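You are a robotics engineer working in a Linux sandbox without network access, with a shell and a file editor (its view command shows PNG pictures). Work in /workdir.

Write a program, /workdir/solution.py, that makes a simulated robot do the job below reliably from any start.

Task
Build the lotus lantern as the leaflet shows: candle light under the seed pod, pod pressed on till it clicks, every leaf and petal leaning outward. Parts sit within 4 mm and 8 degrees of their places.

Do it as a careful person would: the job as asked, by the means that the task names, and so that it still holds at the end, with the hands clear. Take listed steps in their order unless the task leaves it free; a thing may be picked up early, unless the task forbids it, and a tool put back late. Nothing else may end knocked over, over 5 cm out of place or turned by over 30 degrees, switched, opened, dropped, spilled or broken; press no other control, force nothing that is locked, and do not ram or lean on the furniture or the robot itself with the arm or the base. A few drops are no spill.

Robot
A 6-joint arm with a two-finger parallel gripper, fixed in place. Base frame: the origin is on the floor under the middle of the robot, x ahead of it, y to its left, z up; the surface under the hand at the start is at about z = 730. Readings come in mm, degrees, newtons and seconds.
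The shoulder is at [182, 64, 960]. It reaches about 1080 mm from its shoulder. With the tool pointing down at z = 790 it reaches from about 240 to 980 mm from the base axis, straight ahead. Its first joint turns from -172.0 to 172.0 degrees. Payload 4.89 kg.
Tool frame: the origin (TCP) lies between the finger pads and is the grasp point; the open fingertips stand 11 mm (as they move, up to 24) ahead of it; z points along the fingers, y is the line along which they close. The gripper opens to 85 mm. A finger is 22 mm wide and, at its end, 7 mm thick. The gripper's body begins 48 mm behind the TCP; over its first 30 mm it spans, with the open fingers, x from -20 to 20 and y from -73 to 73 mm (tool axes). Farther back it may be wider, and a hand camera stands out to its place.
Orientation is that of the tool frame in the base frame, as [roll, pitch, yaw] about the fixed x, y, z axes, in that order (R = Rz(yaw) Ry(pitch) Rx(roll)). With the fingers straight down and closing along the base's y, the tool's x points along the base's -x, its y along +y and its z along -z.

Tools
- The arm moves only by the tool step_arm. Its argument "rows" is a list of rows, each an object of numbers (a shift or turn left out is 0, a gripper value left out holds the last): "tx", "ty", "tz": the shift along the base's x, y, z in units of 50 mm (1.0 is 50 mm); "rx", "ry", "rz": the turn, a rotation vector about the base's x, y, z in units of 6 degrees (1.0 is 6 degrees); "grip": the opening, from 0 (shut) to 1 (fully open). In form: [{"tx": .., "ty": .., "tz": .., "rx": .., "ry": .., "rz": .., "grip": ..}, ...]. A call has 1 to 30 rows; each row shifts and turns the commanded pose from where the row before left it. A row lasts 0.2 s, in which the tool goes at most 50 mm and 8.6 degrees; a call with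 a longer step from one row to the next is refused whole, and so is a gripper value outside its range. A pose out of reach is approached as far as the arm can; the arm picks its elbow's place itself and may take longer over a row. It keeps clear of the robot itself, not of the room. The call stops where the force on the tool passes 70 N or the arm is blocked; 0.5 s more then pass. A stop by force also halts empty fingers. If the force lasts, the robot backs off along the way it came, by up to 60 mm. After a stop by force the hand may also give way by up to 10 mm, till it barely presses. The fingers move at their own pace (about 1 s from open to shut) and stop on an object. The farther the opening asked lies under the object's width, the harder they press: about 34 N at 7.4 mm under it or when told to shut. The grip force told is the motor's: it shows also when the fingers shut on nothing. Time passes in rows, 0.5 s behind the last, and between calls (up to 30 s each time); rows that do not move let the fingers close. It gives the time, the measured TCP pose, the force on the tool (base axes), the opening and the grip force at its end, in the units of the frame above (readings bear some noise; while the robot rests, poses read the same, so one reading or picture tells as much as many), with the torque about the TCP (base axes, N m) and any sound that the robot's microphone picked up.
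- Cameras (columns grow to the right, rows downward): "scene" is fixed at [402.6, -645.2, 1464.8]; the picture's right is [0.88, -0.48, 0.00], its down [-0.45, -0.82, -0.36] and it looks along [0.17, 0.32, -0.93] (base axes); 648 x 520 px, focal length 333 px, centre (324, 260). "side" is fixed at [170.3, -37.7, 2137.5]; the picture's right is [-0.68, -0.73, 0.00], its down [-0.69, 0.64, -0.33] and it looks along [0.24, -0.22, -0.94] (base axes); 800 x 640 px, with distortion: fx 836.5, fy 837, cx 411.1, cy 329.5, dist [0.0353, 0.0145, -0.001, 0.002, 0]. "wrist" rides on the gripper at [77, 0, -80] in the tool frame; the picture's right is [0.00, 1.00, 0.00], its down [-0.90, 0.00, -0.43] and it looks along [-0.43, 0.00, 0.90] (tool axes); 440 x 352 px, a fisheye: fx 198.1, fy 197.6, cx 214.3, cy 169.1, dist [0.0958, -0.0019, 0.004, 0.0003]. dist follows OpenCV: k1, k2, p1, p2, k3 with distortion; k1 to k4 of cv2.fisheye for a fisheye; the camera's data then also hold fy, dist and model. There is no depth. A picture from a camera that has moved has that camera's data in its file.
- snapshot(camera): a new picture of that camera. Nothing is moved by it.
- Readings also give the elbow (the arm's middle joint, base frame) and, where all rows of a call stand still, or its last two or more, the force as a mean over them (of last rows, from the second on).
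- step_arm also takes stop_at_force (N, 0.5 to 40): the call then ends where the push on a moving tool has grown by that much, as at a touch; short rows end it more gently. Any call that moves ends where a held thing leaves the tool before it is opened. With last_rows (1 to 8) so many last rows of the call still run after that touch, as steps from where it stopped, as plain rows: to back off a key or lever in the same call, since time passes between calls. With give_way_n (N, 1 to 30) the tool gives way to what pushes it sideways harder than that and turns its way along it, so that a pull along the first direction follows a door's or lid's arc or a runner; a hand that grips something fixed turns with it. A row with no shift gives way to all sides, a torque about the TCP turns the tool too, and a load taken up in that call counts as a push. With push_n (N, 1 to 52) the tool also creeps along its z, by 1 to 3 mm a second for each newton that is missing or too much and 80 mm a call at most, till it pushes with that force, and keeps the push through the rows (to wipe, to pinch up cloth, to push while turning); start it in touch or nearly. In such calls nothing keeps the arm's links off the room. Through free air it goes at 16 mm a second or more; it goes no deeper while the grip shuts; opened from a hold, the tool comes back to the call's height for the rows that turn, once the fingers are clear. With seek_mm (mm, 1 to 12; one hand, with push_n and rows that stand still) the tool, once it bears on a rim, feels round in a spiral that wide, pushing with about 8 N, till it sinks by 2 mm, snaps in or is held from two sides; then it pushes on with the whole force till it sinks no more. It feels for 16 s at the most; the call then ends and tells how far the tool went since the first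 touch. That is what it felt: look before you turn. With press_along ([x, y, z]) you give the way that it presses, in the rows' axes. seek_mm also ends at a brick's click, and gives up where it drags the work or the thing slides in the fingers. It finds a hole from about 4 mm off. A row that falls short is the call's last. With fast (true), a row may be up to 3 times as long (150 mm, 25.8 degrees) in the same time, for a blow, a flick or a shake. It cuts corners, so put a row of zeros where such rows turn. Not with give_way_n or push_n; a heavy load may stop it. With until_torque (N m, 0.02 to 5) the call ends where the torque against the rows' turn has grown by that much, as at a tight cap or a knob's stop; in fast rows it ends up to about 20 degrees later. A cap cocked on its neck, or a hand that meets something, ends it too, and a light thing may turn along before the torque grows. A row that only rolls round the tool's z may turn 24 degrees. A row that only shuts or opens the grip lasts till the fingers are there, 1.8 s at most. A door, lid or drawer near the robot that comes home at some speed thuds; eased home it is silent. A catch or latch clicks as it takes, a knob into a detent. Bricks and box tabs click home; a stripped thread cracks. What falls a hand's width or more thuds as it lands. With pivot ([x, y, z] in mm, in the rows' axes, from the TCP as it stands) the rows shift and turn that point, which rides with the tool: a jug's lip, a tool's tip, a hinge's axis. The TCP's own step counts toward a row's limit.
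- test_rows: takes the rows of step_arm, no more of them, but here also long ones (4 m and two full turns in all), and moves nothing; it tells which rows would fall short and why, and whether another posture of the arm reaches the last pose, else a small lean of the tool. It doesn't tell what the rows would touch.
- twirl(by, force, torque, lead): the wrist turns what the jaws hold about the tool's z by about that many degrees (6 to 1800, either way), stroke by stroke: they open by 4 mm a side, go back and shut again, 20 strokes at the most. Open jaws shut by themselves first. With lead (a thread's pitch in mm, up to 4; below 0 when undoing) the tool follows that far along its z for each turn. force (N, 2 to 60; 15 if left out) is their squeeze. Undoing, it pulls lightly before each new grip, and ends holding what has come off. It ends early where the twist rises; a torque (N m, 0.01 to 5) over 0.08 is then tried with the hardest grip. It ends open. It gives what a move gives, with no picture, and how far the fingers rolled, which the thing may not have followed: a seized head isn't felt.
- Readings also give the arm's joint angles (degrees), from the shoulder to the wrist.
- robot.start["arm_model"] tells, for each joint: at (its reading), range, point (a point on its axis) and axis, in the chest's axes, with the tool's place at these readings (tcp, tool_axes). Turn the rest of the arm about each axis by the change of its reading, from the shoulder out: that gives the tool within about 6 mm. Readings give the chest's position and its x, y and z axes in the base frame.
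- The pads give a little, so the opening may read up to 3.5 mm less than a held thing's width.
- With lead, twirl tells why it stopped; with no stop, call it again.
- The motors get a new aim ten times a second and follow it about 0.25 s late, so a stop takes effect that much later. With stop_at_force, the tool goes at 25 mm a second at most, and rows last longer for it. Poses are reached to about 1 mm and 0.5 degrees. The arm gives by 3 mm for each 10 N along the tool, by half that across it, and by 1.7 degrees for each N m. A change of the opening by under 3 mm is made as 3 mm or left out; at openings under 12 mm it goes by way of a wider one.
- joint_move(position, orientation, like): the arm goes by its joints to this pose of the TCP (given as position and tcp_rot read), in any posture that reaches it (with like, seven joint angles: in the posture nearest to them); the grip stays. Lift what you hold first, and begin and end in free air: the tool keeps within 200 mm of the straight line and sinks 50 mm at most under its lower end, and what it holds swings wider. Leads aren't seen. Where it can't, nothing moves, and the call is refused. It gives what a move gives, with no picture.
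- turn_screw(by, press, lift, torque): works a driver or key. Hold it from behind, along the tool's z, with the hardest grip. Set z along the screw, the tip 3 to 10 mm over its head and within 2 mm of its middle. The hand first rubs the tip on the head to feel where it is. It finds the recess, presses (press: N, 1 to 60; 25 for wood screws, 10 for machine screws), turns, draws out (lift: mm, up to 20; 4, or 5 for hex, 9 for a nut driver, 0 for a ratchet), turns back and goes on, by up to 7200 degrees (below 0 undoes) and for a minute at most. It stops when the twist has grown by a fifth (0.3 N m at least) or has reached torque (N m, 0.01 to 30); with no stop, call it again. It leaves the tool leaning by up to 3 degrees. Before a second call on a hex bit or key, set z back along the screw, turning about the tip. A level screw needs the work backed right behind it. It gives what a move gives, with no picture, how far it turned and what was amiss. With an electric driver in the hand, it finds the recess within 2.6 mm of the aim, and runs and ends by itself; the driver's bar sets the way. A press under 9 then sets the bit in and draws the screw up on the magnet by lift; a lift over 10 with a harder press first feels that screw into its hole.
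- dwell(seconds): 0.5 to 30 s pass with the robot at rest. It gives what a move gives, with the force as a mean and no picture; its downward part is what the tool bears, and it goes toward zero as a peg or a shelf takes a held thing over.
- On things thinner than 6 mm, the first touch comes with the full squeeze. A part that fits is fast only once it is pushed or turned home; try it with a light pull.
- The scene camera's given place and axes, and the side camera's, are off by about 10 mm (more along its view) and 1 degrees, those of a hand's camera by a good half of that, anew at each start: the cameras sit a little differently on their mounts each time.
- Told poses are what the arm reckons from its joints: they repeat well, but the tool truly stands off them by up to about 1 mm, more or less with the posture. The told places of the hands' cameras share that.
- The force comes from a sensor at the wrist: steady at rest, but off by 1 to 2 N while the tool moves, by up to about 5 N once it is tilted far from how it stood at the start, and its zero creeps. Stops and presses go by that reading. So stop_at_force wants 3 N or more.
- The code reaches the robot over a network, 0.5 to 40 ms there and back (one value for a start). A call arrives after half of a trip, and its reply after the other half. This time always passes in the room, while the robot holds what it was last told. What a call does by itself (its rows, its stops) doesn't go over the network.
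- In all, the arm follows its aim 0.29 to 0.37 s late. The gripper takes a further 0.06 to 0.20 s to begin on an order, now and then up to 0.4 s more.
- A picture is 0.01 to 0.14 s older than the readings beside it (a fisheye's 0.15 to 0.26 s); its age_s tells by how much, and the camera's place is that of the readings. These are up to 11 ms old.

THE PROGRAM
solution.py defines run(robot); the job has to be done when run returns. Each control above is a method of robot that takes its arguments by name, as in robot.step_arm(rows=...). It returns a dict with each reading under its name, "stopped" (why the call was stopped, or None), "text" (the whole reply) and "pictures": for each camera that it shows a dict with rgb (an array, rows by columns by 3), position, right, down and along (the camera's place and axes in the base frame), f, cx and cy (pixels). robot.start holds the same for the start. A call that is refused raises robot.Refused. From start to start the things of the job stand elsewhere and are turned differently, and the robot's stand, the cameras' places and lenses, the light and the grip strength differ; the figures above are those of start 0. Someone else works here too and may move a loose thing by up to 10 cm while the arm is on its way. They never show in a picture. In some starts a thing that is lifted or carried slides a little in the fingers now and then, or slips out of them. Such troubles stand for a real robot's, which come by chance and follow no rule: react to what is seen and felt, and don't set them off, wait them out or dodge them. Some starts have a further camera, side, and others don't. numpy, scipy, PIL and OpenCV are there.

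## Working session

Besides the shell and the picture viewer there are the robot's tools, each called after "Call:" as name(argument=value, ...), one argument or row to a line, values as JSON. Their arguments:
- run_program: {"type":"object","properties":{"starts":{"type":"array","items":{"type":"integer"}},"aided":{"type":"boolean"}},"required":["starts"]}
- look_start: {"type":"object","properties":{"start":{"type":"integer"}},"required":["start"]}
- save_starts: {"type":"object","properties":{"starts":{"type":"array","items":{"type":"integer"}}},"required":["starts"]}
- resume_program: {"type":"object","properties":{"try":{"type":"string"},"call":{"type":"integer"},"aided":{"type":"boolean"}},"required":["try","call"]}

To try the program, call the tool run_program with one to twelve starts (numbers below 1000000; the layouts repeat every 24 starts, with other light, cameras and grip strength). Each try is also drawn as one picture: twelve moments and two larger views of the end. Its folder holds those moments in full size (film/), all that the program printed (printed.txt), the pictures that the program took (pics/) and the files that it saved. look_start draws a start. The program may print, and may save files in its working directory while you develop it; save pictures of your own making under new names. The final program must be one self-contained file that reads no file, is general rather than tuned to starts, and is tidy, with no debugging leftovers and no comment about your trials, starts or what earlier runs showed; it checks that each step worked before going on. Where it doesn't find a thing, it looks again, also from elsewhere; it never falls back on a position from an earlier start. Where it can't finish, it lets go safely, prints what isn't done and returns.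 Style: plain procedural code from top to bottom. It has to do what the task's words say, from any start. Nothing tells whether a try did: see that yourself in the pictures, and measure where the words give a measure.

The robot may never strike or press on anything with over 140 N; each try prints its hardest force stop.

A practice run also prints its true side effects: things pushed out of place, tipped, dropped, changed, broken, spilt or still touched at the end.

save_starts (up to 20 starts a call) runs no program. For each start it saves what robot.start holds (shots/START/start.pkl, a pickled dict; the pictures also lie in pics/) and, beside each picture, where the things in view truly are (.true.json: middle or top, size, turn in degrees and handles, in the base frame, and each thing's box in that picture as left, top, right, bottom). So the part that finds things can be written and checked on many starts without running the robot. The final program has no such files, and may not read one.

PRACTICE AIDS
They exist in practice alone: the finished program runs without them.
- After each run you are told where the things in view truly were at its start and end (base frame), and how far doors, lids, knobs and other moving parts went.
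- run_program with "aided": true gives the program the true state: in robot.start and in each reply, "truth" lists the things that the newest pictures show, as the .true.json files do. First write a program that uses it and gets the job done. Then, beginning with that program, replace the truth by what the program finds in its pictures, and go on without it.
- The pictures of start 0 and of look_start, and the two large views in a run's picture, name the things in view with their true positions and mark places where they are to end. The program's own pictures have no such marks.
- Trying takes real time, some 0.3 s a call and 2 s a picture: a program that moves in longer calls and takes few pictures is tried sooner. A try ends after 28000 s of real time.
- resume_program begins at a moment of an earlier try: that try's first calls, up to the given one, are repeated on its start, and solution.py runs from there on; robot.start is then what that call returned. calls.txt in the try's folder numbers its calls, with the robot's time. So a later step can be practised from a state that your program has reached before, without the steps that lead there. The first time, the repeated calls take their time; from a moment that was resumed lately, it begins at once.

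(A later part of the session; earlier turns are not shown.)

```bash
cd /workdir && wc -l src/* dev/* && cat src/a_geometry.py src/b_arm.py src/c_shapes.py
```

```text
     106 src/a_geometry.py
      96 src/b_arm.py
     170 src/c_shapes.py
     160 src/d_vision.py
     305 src/e_find.py
     233 src/f_plan.py
      77 dev/base.py
      13 dev/cal.pkl
      23 dev/e1.py
      33 dev/e2.py
      78 dev/e3.py
      84 dev/e4.py
      33 dev/e5.py
      49 dev/fitlib.py
      28 dev/fix.pkl
      56 dev/lab.py
       1 dev/mask85.npy
       0 dev/models0.pkl
       2 dev/par.sh
       6 dev/parts0.pkl
       7 dev/parts1.pkl
      12 dev/parts10.pkl
      10 dev/parts11.pkl
      12 dev/parts12.pkl
      11 dev/parts13.pkl
       7 dev/parts14.pkl
       6 dev/parts15.pkl
       5 dev/parts16.pkl
       9 dev/parts17.pkl
       8 dev/parts18.pkl
       8 dev/parts19.pkl
       9 dev/parts2.pkl
       7 dev/parts20.pkl
      11 dev/parts21.pkl
      11 dev/parts22.pkl
      10 dev/parts23.pkl
       6 dev/parts3.pkl
       6 dev/parts4.pkl
       5 dev/parts5.pkl
       9 dev/parts6.pkl
       6 dev/parts7.pkl
      11 dev/parts8.pkl
       8 dev/parts9.pkl
      13 dev/sheet.py
      15 dev/t1.py
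      21 dev/t10.py
      24 dev/t11.py
       8 dev/t12.py
       8 dev/t13.py
       9 dev/t14.py
      15 dev/t15.py
      44 dev/t16.py
       8 dev/t17.py
      24 dev/t18.py
      10 dev/t19.py
      67 dev/t2.py
      11 dev/t20.py
      15 dev/t21.py
      15 dev/t22.py
       4 dev/t3.py
      86 dev/t4.py
      13 dev/t5.py
      30 dev/t6.py
      20 dev/t7.py
      25 dev/t8.py
       9 dev/t9.py
    6295 dev/world0.pkl
    6316 dev/world1.pkl
    6985 dev/world10.pkl
    6739 dev/world11.pkl
    6892 dev/world12.pkl
    6156 dev/world13.pkl
    6403 dev/world14.pkl
    6089 dev/world15.pkl
    6961 dev/world16.pkl
    6647 dev/world17.pkl
    7072 dev/world18.pkl
    6549 dev/world19.pkl
    5782 dev/world2.pkl
    6345 dev/world20.pkl
    6362 dev/world21.pkl
    7022 dev/world22.pkl
    6664 dev/world23.pkl
    6317 dev/world3.pkl
    6214 dev/world4.pkl
    6184 dev/world5.pkl
    6980 dev/world6.pkl
    6883 dev/world7.pkl
    6032 dev/world8.pkl
    5868 dev/world9.pkl
      14 dev/xcommon.py
  158012 total
"""Builds the lotus lantern: candle light, seed pod, four leaves, eight pink and six white petals.

Lengths are mm, angles degrees, forces N. A pose is a 4 x 4 matrix in the robot's base frame.
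"""
import cv2
import numpy as np
from scipy.interpolate import CubicSpline
from scipy.optimize import least_squares
from scipy.spatial import Delaunay, cKDTree
from scipy.spatial.transform import Rotation

UP = np.array([0.0, 0.0, 1.0])


# ---------------------------------------------------------------- poses

def shift(x=0.0, y=0.0, z=0.0):
    pose = np.eye(4)
    pose[:3, 3] = x, y, z
    return pose


def turn(x=0.0, y=0.0, z=0.0):
    """The turn about a rotation vector."""
    pose = np.eye(4)
    pose[:3, :3] = cv2.Rodrigues(np.radians([float(x), float(y), float(z)]))[0]
    return pose


def inverse(pose):
    return np.linalg.inv(pose)


def apply(pose, points):
    return np.asarray(points, float) @ pose[:3, :3].T + pose[:3, 3]


def unit(vectors):
    return vectors / (np.linalg.norm(vectors, axis=-1, keepdims=True) + 1e-12)


def heading(vector):
    return np.degrees(np.arctan2(vector[1], vector[0]))


def turn_between(a, b):
    return Rotation.from_matrix(b[:3, :3] @ a[:3, :3].T).as_rotvec(degrees=True)


def about(point, motion):
    """The motion, with its turn made about a point."""
    return shift(*point) @ motion @ shift(*-np.asarray(point, float))


def gap(a, b, points):
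    """How far apart two poses put the same points, at the most."""
    return np.linalg.norm(apply(a, points) - apply(b, points), axis=-1).max()


def circle(radius, z, count):
    angle = np.arange(count) * 2 * np.pi / count
    return np.c_[radius * np.cos(angle), radius * np.sin(angle), np.full(count, float(z))]


def grid(*axes):
    return np.stack(np.meshgrid(*axes, indexing="ij"), -1).reshape(-1, len(axes)).astype(float)


# ---------------------------------------------------------------- cameras

def make_view(picture):
    """A picture with its camera's pose; the camera's x is right, y down and z along the view."""
    pose = shift(*picture["position"])
    pose[:3, :3] = Rotation.from_matrix(np.c_[picture["right"], picture["down"], picture["along"]]).as_matrix()
    return {"rgb": np.asarray(picture["rgb"]), "pose": pose, "dist": picture.get("dist"),
            "fisheye": picture.get("model") == "fisheye",
            "focal": (float(picture["f"]), float(picture.get("fy", picture["f"]))),
            "centre": (float(picture["cx"]), float(picture["cy"]))}


def project(view, points, pose=None):
    """Pixels (column, row) of points in the base frame."""
    pose = (view["pose"] if pose is None else pose).astype(points.dtype)
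    x, y, depth = pose[:3, :3].T @ (points.reshape(-1, 3).T - pose[:3, 3:])
    radius, k = np.sqrt(x * x + y * y) + 1e-6, view["dist"]
    if view["fisheye"]:
        angle = np.arctan2(radius, depth)
        a2 = angle * angle
        scale = angle * (1 + a2 * (k[0] + a2 * (k[1] + a2 * (k[2] + a2 * k[3])))) / radius
    else:
        scale = 1 / np.maximum(depth, 1.0)
        if k is not None:
            r2 = np.minimum((radius * scale) ** 2, 2.0)
            scale = scale * (1 + r2 * (k[0] + r2 * (k[1] + r2 * k[4])))
    pixels = [flat * scale * focal + centre for flat, focal, centre in zip((x, y), view["focal"], view["centre"])]
    return np.stack(pixels, -1).reshape(points.shape[:-1] + (2,))


def sample(image, pixels):
    """The image's values at pixels, zero outside it."""
    flat = np.clip(pixels.reshape(-1, 2), -9, 9999).astype(np.float32)
    count = len(flat)
    padded = np.zeros((-(-count // 512) * 512 or 512, 2), np.float32)
    padded[:count] = flat
    values = cv2.remap(image, padded.reshape(-1, 512, 2), None, cv2.INTER_LINEAR)
    return values.reshape((-1,) + image.shape[2:])[:count].reshape(pixels.shape[:-1] + image.shape[2:])


# ---------------------------------------------------------------- arm

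AXIS = np.array([60.0, 0.0, 960.0])  # where the axes of the first two joints meet
UPPER_ARM, FOREARM, SIDESTEP, WRIST, HAND = 425.0, 392.2, 134.0, 100.0, 242.0
JOINT_LOW = np.array([-165.0, -60.0, 12.0, -60.0, 20.0, -170.0])
JOINT_HIGH = np.array([165.0, 105.0, 150.0, 195.0, 160.0, 170.0])


def posture(tools):
    """For tool poses: the joint angles, their least room to the limits, and the bends of the arm."""
    along, centre = tools[..., :3, 2], tools[..., :3, 3] - HAND * tools[..., :3, 2] - AXIS
    spread = np.hypot(centre[..., 0], centre[..., 1])
    q1 = np.arctan2(centre[..., 1], centre[..., 0]) - np.arcsin(SIDESTEP / np.maximum(spread, SIDESTEP))
    out = np.stack([np.cos(q1), np.sin(q1), 0 * q1], -1)
    side = np.cross(UP, out)
    link = unit(np.cross(along, side))
    wrist = centre - WRIST * link
    far, high = (wrist * out).sum(-1), wrist[..., 2]
    q3 = np.arccos(np.clip((far ** 2 + high ** 2 - UPPER_ARM ** 2 - FOREARM ** 2) / (2 * UPPER_ARM * FOREARM), -1, 1))
    q2 = np.arctan2(far, high) - np.arctan2(FOREARM * np.sin(q3), UPPER_ARM + FOREARM * np.cos(q3))
    q4 = q2 + q3 + np.arctan2(link[..., 2], (link * out).sum(-1))
    q5 = np.arccos(np.clip((along * side).sum(-1), -1, 1))
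    q6 = np.arctan2((link * tools[..., :3, 1]).sum(-1), -(link * tools[..., :3, 0]).sum(-1))
    angles = np.degrees(np.stack([q1, q2, q3, q4, q5, q6], -1))
    room = np.minimum(np.minimum(angles - JOINT_LOW, JOINT_HIGH - angles).min(-1), (spread - 230) / 5)
    elbow = UPPER_ARM * (out * np.sin(q2)[..., None] + UP * np.cos(q2)[..., None])
    return angles, room, np.stack([elbow, wrist - SIDESTEP * side, wrist, centre], -2) + AXIS


def hand_pose(position, facing, tilt=0.0):
    """Fingers down with the camera toward the heading `facing`; a tilt lifts the camera's side."""
    return shift(*position) @ turn(z=facing) @ turn(y=-tilt) @ turn(x=180)


def take_reading(job, reply):
    tool = shift(*reply["position"])
    tool[:3, :3] = Rotation.from_euler("xyz", reply["tcp_rot"], degrees=True).as_matrix()
    job.update(tool=tool, width=reply["gripper_width"], text=reply.get("text", ""),
               force=np.array(reply.get("mean force", reply["contact_force"]), float))


def send(job, poses, opening=None, rest=0, **options):
    """Moves through the poses, a row each. Tells whether all rows were carried out."""
    poses = list(poses)
    poses += [poses[-1] if poses else job["aim"]] * rest
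    for first in range(0, len(poses), 30):
        rows = []
        for pose in poses[first:first + 30]:
            step = np.r_[(pose[:3, 3] - job["aim"][:3, 3]) / 50, turn_between(job["aim"], pose) / 6]
            rows.append(dict(zip(("tx", "ty", "tz", "rx", "ry", "rz"), np.round(step, 6).tolist())))
            job["aim"] = pose
        if opening is not None:
            rows[0]["grip"] = float(np.clip(opening / 85, 0, 1))
        reply = job["robot"].step_arm(rows=rows, **options)
        take_reading(job, reply)
        if reply["stopped"] or "out of reach" in reply["text"] or gap(job["aim"], job["tool"], circle(50, 0, 3)) > 25:
            job["aim"] = job["tool"]
            return False
    return True


def line(start, goal, step=30.0, swing=7.5):
    """Poses along the straight way to the goal."""
    way, twist = goal[:3, 3] - start[:3, 3], turn_between(start, goal)
    count = int(max(1, np.ceil(np.linalg.norm(way) / step), np.ceil(np.linalg.norm(twist) / swing)))
    return [shift(*way * k / count) @ about(start[:3, 3], turn(*twist * k / count)) @ start
            for k in range(1, count + 1)]


def sweep(start, goal, step=45.0):
    """Like line, but the hand spins the way round that the wrist's last joint allows."""
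    ends = []
    for pose in (start, goal):
        axis = np.cross(-UP, pose[:3, 2])
        lean = unit(axis) * np.degrees(np.arctan2(np.linalg.norm(axis), -pose[2, 2]))
        facing = heading((turn(*-lean) @ pose)[:3, 0])
        angles = posture(pose)[0]
        facing += 360 * np.round((angles[0] + 180 - angles[5] - facing) / 360)
        ends.append(np.r_[pose[:3, 3], lean, facing])
    change = ends[1] - ends[0]
    count = int(max(1, np.ceil(np.linalg.norm(change[:3]) / step), np.ceil(np.linalg.norm(change[3:]) / 8.2)))
    while True:
        poses = [shift(*v[:3]) @ turn(*v[3:6]) @ hand_pose((0, 0, 0), v[6]) for v in np.linspace(*ends, count + 1)]
        if max(np.linalg.norm(turn_between(a, b)) for a, b in zip(poses, poses[1:])) < 8.5:
            return poses[1:]
        count += 1


def move(job, goal, step=30.0, **options):
    return send(job, line(job["aim"], goal, step), **options)


def set_grip(job, opening):
    return send(job, [], opening=opening, rest=1)


# ---------------------------------------------------------------- shapes

TABLE = 729.7
SOCKET_DEPTH = 14.0
SAG = 3.0  # how far a petal tips outward in its socket
# The base's rings of sockets: count, radius, heading of the first, height of their mouths.
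RINGS = {"green": (4, 78.0, 22.5, 30.0), "pink": (8, 56.0, 0.0, 42.0), "white": (6, 34.0, 30.0, 54.0)}
COUNTS = {"candle": 1, "pod": 1, "green": 4, "pink": 8, "white": 6}  # in the leaflet's order
TAB = (2.35, 6.85, 26.0)  # half its thickness, half its width, its length
WIRE = 0.8  # the radius of the wire round a blade
LEAFLET_HALF_WIDTH, LEAFLET_LENGTH, LEAFLET_LEAN = 211.0, 305.0, 30.0
TIERS = ((89.0, 16.0), (68.0, 28.0), (46.0, 40.0))


def finger_tip(width):
    """How far the fingertips stand ahead of the TCP."""
    return np.sqrt(56.8 ** 2 - (width / 2 - 5.4) ** 2) - 32.0


def hand_pieces(width):
    """One half of the hand as convex pieces: half their breadth along the tool's x, and their y-z outline."""
    y, z = width / 2, finger_tip(width)
    return [(11.0, np.array([(y, z), (y + 7.5, z), (y + 7.5, z - 38), (y, z - 38)])),
            (10.5, np.array([(y + 7, z - 18), (y + 13, z - 18), (y + 29.5, z - 48), (y + 2, z - 48)])),
            (19.5, np.array([(y + 3, z - 40), (y + 13, z - 42), (24, -82), (5, -76)])),
            (13.5, np.array([(y + 2, z - 45), (y + 27, z - 45), (y + 32, z - 50), (69 + y / 8, -84), (10, -88)])),
            (38.0, np.array([(0, -63), (22, -63), (42, -90), (42, -160), (0, -160)]))]


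def corners(piece):
    half, outline = piece
    return np.vstack([np.c_[np.full(len(outline), x), outline] for x in (-half, half)])


def block(low, high, pitch):
    """Points on the faces of a box."""
    points = grid(*[np.linspace(a, b, int(np.ceil((b - a) / pitch)) + 1) for a, b in zip(low, high)])
    return points[(np.isclose(points, low) | np.isclose(points, high)).any(1)]


def drum(radius, low, high, pitch):
    """Points on the side and the top of an upright cylinder."""
    rings = [(radius, z) for z in np.linspace(low, high, int((high - low) / pitch) + 2)]
    rings += [(r, high) for r in np.arange(radius - pitch, 0, -pitch)]
    return np.vstack([circle(r, z, int(2 * np.pi * r / pitch) + 2) for r, z in rings])


def petal_shape(colour, root, lean, length, half_widths, rim_bow, rib_bow, rest_tilt):
    """A petal in its own frame: the origin at the tab's end, z up the tab, and leaning toward x."""
    blade = shift(root[0], 0, root[1]) @ turn(y=lean)
    half_width = CubicSpline([0, .04, .12, .25, .42, .6, .78, .92, 1], half_widths + [0.3])

    def on_blade(along, across):
        along, across = np.broadcast_arrays(along, across)
        rim = 4 * along * (1 - along) * np.polyval(rim_bow, 2 * along - 1)
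        rib = 4 * along * (1 - along) * np.polyval(rib_bow[:3], 2 * along - 1) + rib_bow[3]
        return apply(blade, np.stack([rib + (rim - rib) * across ** 2, across * half_width(along), along * length], -1))

    def curve(along, across):
        points = on_blade(along, across)
        tangents = unit(on_blade(along + 0.001, across) - points)
        outward = points - on_blade(along, across - np.copysign(0.1, across))
        return np.array([points, tangents, unit(np.cross(np.cross(tangents, outward), tangents))])

    fine = np.linspace(0, 1, 201)
    widest = fine[half_width(fine).argmax()]
    steps = np.linspace(0.17, 0.985, 24) ** 1.5
    rim = curve(np.r_[steps, steps], np.repeat([1.0, -1.0], 24))
    sheet = np.vstack([on_blade(along, np.linspace(-1, 1, int(half_width(along) / 1.6) + 2))
                       for along in np.linspace(0, 1, int(length / 2.8))])
    skin = on_blade(*grid(np.linspace(0.2, 0.8, 4), [-0.5, 0.5]).T)
    tab = block((-TAB[0], -TAB[1], 0), TAB, 30)
    outward = np.repeat([(0, -1, 0), (0, 1, 0), (0, 0, -1)], [6, 6, 4], axis=0)
    face = np.vstack([grid(TAB[:1], [-TAB[1], TAB[1]], np.linspace(2, 20, 6)), grid(TAB[:1], [-4.5, -1.5, 1.5, 4.5], [0])])
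    centre = on_blade(widest, 1.0) * (1, 0, 1)
    return {"centre": centre, "grip": centre, "width": 2 * half_width(widest) + 0.2, "lean": lean,
            "rest": turn(y=rest_tilt), "rim": rim, "rib": curve(np.linspace(0.12, 0.9, 12), 0.0),
            "tab": np.array([face, np.cross((1, 0, 0), outward), outward]),
            "cloud": np.vstack([sheet, block(tab[0], TAB, 3.6)]), "hulls": [np.vstack([rim[0], sheet[::7]]), tab],
            "pattern": [(colour, 1.0, np.vstack([skin, (rim[0] - 3 * rim[2])[1::3]])),
                        (colour, -0.6, (rim[0] + 2.5 * rim[2])[2::3]),
                        ("edge", 0.5, np.vstack([rim[0][::4], on_blade(np.linspace(0.15, 0.85, 6), 0.0)])),
                        ("edge", -0.3, skin),
                        ("pale", 0.3, grid([0], [-4, 4], [3, 11, 19])),
                        ("pale", -0.1, np.array([(0, 11, 6), (0, -11, 6), (0, 0, -5)]))]}


def round_shape(colour, foot, radius, height, grip_height, extra):
    """A round part that stands on its frame's origin, from its radius at the foot and at the top."""
    cloud = [circle(foot + (radius - foot) * z / height, z, int(2 * radius)) for z in np.arange(0, height, 3.0)]
    return {"centre": height / 2 * UP, "grip": grip_height * UP, "width": 2 * radius + 0.3, "rest": np.eye(4),
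            "hulls": [np.vstack([circle(foot, 0, 36), circle(radius, height, 36)])],
            "cloud": np.vstack(cloud + [drum(radius, height, height, 3.0), extra]),
            "pattern": [(colour, 1.2, np.vstack([circle(0.75 * foot, share * height, 8) for share in (.1, .5, .9)])),
                        (colour, -0.8, np.vstack([circle(foot + 5, -2, 10), circle(radius + 5, height + 2, 10)]))]}


def rack_shape(half_width, first, pitch, count, rows):
    sockets = grid(first + pitch * np.arange(count), rows, [0])
    cloud = [block((-142, -half_width, z), (142, half_width, z), pitch) for z, pitch in ((12, 2.8), (6, 6.0))]
    cloud += [socket + block((-5.7, -10.3, 12), (5.7, 10.3, 26), 3.6) for socket in sockets]
    border = np.vstack([grid(np.linspace(-.9, .9, 8), [-1, 1], [1]), grid([-1, 1], [-.6, 0, .6], [1])])
    return {"centre": np.zeros(3), "cloud": np.vstack(cloud),
            "pattern": [("dark", 1.0, np.vstack([socket + grid([-3.5, 3.5], [-8, 8], [22]) for socket in sockets])),
                        ("dark", -0.5, np.vstack([socket + grid([-14, 14], [-17, 17], [16]) for socket in sockets])),
                        ("board", 1.0, border * (138, half_width - 4, 12)),
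                        ("board", -1.0, border * (147, half_width + 5, 8))]}


def leaflet_shape():
    """A leaflet stands like a tent; its frame lies in the middle of its front edge, with x to the back."""
    half, face = LEAFLET_HALF_WIDTH, turn(y=LEAFLET_LEAN)
    front = apply(face, block((0, -half, 0), (0, half, LEAFLET_LENGTH), 6.0))
    sides = np.eye(4), shift(2 * front[:, 0].max()) @ turn(z=180)
    margins = [np.vstack([grid([0], np.linspace(-.9, .9, 14) * half, [inset]),
                          grid([0], [inset - half, half - inset], np.linspace(20, 140, 5))]) for inset in (4, 20, -4, -20)]
    return {"centre": np.zeros(3), "cloud": np.vstack([apply(side, front) for side in sides]),
            "hulls": [apply(side @ face, corner + block((0, 0, 0), (0, half / 3, 75), 40)) for side in sides
                      for corner in grid([0], np.arange(-3, 3) * half / 3, [0, 75, 150])],
            "pattern": [("white", 1.0, apply(face, np.vstack(margins[:2]))),
                        ("white", -1.0, apply(face, np.vstack(margins[2:])))]}


def seat(kind, number):
    """The place of a part in the lantern, in the frame of the lantern's base."""
    if kind not in RINGS:
        return shift(z=TIERS[-1][1])
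    count, radius, first, top = RINGS[kind]
    return turn(z=first + 360 * number / count) @ shift(radius, 0, top - SOCKET_DEPTH)


def socket_edges():
    """Points on the edges of the base's golden rims, the way along them and the way out of the gold."""
    points, outward = [], []
    for kind, ring in RINGS.items():
        for number in range(ring[0]):
            mouth = seat(kind, number) @ shift(z=SOCKET_DEPTH)
            for x, y, sign in ((5.7, 10.25, 1), (2.85, 7.3, -1), (-5.7, -10.25, -1), (-2.85, -7.3, 1)):
                points.append(apply(mouth, [(x, -.6 * y, 0), (x, 0, 0), (x, .6 * y, 0), (-.3 * x, y, 0), (.3 * x, y, 0)]))
                outward.append(sign * mouth[:3, [0, 0, 0, 1, 1]].T)
    for radius, sign in ((15.5, 1), (11.4, -1)):
        points.append(circle(radius, 50, 24))
        outward.append(circle(sign, 0, 24))
    return np.vstack(points), np.cross(UP, np.vstack(outward)), np.vstack(outward)


def base_cloud():
    tiers = [drum(radius, top - 14, top, 3.6) for radius, top in TIERS] + [drum(15.5, 40, 50, 3.6)]
    socket = block((-5.7, -10.3, 0), (5.7, 10.3, SOCKET_DEPTH), 3.6)
    return np.vstack(tiers + [apply(seat(kind, k), socket) for kind in RINGS for k in range(RINGS[kind][0])])


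SOCKET_EDGES = socket_edges()
SHAPES = {
    "green": petal_shape("green", (-0.75, 26.2), 63.65, 64.84, [5.08, 9.63, 15.8, 22.67, 27.52, 26.96, 20.09, 9.93],
                         [-0.69, -0.4, -1.94], [-0.64, -0.7, 2.48, 1.38], 43.0),
    "pink": petal_shape("pink", (-1.35, 25.9), 39.08, 85.47, [4.94, 11.09, 18.15, 24.3, 27.26, 25.1, 17.97, 8.77],
                        [-0.88, 0.46, 3.77], [-0.87, -0.93, 7.34, 2.19], 58.0),
    "white": petal_shape("white", (-1.6, 25.5), 18.93, 76.06, [4.91, 9.32, 14.29, 18.62, 20.61, 19.04, 13.79, 6.8],
                         [-0.94, 0.23, 4.93], [0.35, -0.6, 8.07, 1.19], 72.0),
    "candle": round_shape("red", 10.6, 11.1, 26.0, 22.0, drum(3, 26, 42, 3.5)),
    "pod": round_shape("yellow", 17.5, 22.2, 58.0, 56.0, circle(10, 0, 12)),
    "base": {"centre": np.zeros(3), "cloud": base_cloud()},
    "leaflet": leaflet_shape(),
    "pink rack": rack_shape(70, -115, 72.0, 4, [-40, 40]),
    "white rack": rack_shape(28, -122, 49.3, 6, [0]),
    "green rack": rack_shape(30, -116, 70.0, 4, [0]),
}
```

```bash
cd /workdir && cat src/d_vision.py
```

```text
# ---------------------------------------------------------------- pictures

def tones(rgb):
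    """Logarithmic magenta-to-green, blue-to-red and brightness: light and colour casts only shift them."""
    mix = np.array([[1, -2, 1], [-1, 0, 1], [0, 1, 0]], np.float32)
    return np.log(rgb.astype(np.float32) + 10) @ mix.T


def ramp(values, low, high):
    return np.clip((values - low) / (high - low), 0, 1)


def mount(job, view):
    """Places a wrist picture by the tool's pose, and marks the pixels that the hand leaves clear."""
    view["pose"] = view["tool"] @ job["eye"]
    lit = cv2.blur(view["rgb"].max(2), (5, 5)) > 6
    clear = cv2.erode(lit.astype(np.uint8), np.ones((9, 9)), borderValue=0)
    for piece in hand_pieces(view["width"]):
        for side in (1, -1):
            pixels = project(view, corners(piece) * (1, side, 1), job["eye"])
            cv2.fillConvexPoly(clear, cv2.convexHull(np.round(pixels).astype(np.int32)), 0)
    view["clear"] = cv2.erode(clear, np.ones((5, 5)))
    return view


def cross_lines(view, points, tangents, outward):
    """For points of an outline: their pixels, the way out across it, and its pixels per mm along x, y and z."""
    pixels = project(view, points + np.vstack([np.zeros(3), np.eye(3) * 0.1])[:, None])
    slopes = np.moveaxis(pixels[1:] - pixels[0], 0, -1) * 10
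    along = unit(np.einsum("nij,nj->ni", slopes, tangents))
    normals = along[:, ::-1] * (1, -1)
    rates = np.einsum("ni,nij->nj", normals, slopes)
    sign = np.sign((rates * outward).sum(1))[:, None]
    return pixels[0], normals * sign, rates * sign


def profiles(view, pixels, normals, offsets):
    """The colours at offsets along each normal."""
    spots = (pixels[:, None] + normals[:, None] * offsets[..., None]).astype(np.float32)
    return cv2.remap(view["rgb"], spots, None, cv2.INTER_CUBIC).astype(np.float32)


def peaks(scores, offsets):
    """Where each row of scores is highest, between the steps, and how high."""
    best = np.clip(scores.argmax(1), 1, len(offsets) - 2)
    before, top, after = (scores[np.arange(len(best)), best + k] for k in (-1, 0, 1))
    between = np.clip(0.5 * (after - before) / np.maximum(2 * top - before - after, 1e-6), -1, 1)
    return offsets[best] + between * (offsets[1] - offsets[0]), top * (top >= np.maximum(before, after))


def motion_rows(points, rates, centre):
    """How a small shift and a turn about the centre move outline points across the outline."""
    return np.c_[rates, np.radians(np.cross(points - centre, rates))]


def solve(rows, misses, weights, noise, held_rows, held_misses):
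    """The step that best makes up for the misses; those far beyond the noise count for little."""
    step = np.zeros(rows.shape[1])
    for _ in range(4):
        trust = weights / (1 + ((misses - rows @ step) / noise) ** 2)
        step = np.linalg.solve((rows.T * trust) @ rows + held_rows.T @ held_rows,
                               (rows.T * trust) @ misses + held_rows.T @ held_misses)
    return step


def nudge(pose, centre, step):
    return shift(*step[:3]) @ about(centre, turn(*step[3:6])) @ pose


# ---------------------------------------------------------------- the base

def top_view(view, image, middle, half, pitch):
    """The image laid on the level square about a point, and the places of its cells."""
    steps = np.arange(-half, half + 0.1, pitch)
    cells = (middle + grid(steps, steps, [0])).reshape(len(steps), len(steps), 3)
    return sample(image, project(view, cells)), cells


def spot_base(views, middle, half, count):
    """Likely places of the base: green discs of its size with plain bench around them."""
    radius = np.hypot(*np.mgrid[-30:31, -30:31]) * 4
    disc, band = radius < 86, (radius > 96) & (radius < 120)
    total = 0
    for view in views:
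        rgb, cells = top_view(view, view["rgb"], np.r_[middle[:2], TABLE + 18], half, 4.0)
        tone, lit = tones(rgb), rgb.sum(2) > 45
        tone -= np.median(tone[lit & (np.linalg.norm(cells - middle, axis=2) < 600)], axis=0)
        green = lit & (tone[..., 1] - tone[..., 0] > 0.6) & (tone[..., 0] < -0.2)
        score = cv2.filter2D(green.astype(np.float32), -1, disc / disc.sum() - band / band.sum(), borderType=0)
        total = total + score * (2 if view["fisheye"] else 1)
    places = []
    for _ in range(count):
        places.append(cells[np.unravel_index(total.argmax(), total.shape)] - 18 * UP)
        total[np.linalg.norm(cells - places[-1], axis=2) < 150] = -9
    return places


def goldness(rgb):
    return rgb[..., 0].astype(np.float32) - 0.5 * rgb[..., 2].astype(np.float32)


def guess_base(view, place, reach):
    """The pose near a place that lays the most socket rims on gold."""
    points, _, outward = SOCKET_EDGES
    gold = np.log(np.maximum(goldness(view["rgb"]), 0) + 25)
    gold = cv2.GaussianBlur(gold, (0, 0), 1.2) - cv2.GaussianBlur(gold, (0, 0), 5)
    pose = shift(*place)
    for span, pitch, angles in ((reach, 2.5, np.arange(0, 180, 3.0)), (2.1, 0.7, np.arange(-3, 3.1, 0.75))):
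        steps = np.arange(-span, span + 0.1, pitch)
        offsets = grid(steps, steps, [0])
        scores = np.array([sample(gold, project(view, apply(pose @ turn(z=angle), (points - 1.4 * outward)[::3])
                                                + offsets[:, None])).mean(1) for angle in angles])
        angle, offset = np.unravel_index(scores.argmax(), scores.shape)
        pose = shift(*offsets[offset]) @ pose @ turn(z=angles[angle])
    return pose


def rim_edges(view, base, reach):
    """The golden rims' edges in a picture: model points, their rates, how far off they are seen, and weights."""
    points, tangents, outward = SOCKET_EDGES
    points = apply(base, points)
    pixels, normals, rates = cross_lines(view, points, tangents @ base[:3, :3].T, outward @ base[:3, :3].T)
    offsets = np.arange(-reach - 0.5, reach + 0.6, 0.25)
    gold = goldness(profiles(view, pixels, normals, offsets))
    misses, strength = peaks(gold[:, :-4] - gold[:, 4:], offsets[2:-2])
    return points, rates, misses, ramp(strength, 6, 20) * sample(view["clear"], pixels)


def first_base(job, views, place):
    """Finds the base in each picture by itself, and takes the pose that most of them agree on."""
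    guesses = [guess_base(view, place, 25) for view in views]
    doubled = np.exp(2j * np.radians([heading(guess[:3, 0]) for guess in guesses]))
    usual = doubled[np.abs(doubled[:, None] - doubled).sum(1).argmin()]
    middle = np.median([guess[:3, 3] for guess in guesses], axis=0)
    job["base"] = shift(*middle) @ turn(z=np.degrees(np.angle(usual)) / 2)
    return [guess if guess[:3, 0] @ job["base"][:3, 0] > 0 else guess @ turn(z=180) for guess in guesses]


def calibrate(job, views, guesses=()):
    """Fits the base's pose and the wrist camera's mounting to the pictures. Tells how well they agree."""
    held, moved = np.diag([.01, .01, 2, 30, 30, .01, .2, .2, .2, 1, 1, 1]), np.zeros(12)
    for reach in (10.0,) * bool(guesses) + (2.5, 2.5, 2.5, 1.5, 1.5, 1.5):
        rows, misses, weights = [], [], []
        points = apply(job["base"], SOCKET_EDGES[0])
        for number, view in enumerate(views):
            seen, rates, miss, weight = rim_edges(view, guesses[number] if reach > 5 else job["base"], min(reach, 2.5))
            own = motion_rows(apply(inverse(view["pose"]), points), rates @ view["pose"][:3, :3], 0)
            rows.append(np.c_[motion_rows(points, rates, job["base"][:3, 3]), -own])
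            misses.append(miss + ((seen - points) * rates).sum(1))
            weights.append(weight * (np.abs(seen - points).max() < 25))
        misses, weights = np.concatenate(misses), np.concatenate(weights)
        step = solve(np.vstack(rows), misses, weights, 0.3 * reach, held, -held @ moved)
        moved += step
        job["base"] = nudge(job["base"], job["base"][:3, 3], step)
        job["eye"] = job["eye"] @ shift(*step[6:9]) @ turn(*step[9:])
        for view in views:
            view["pose"] = view["tool"] @ job["eye"]
    return np.mean(weights * (np.abs(misses) < 0.6))
```

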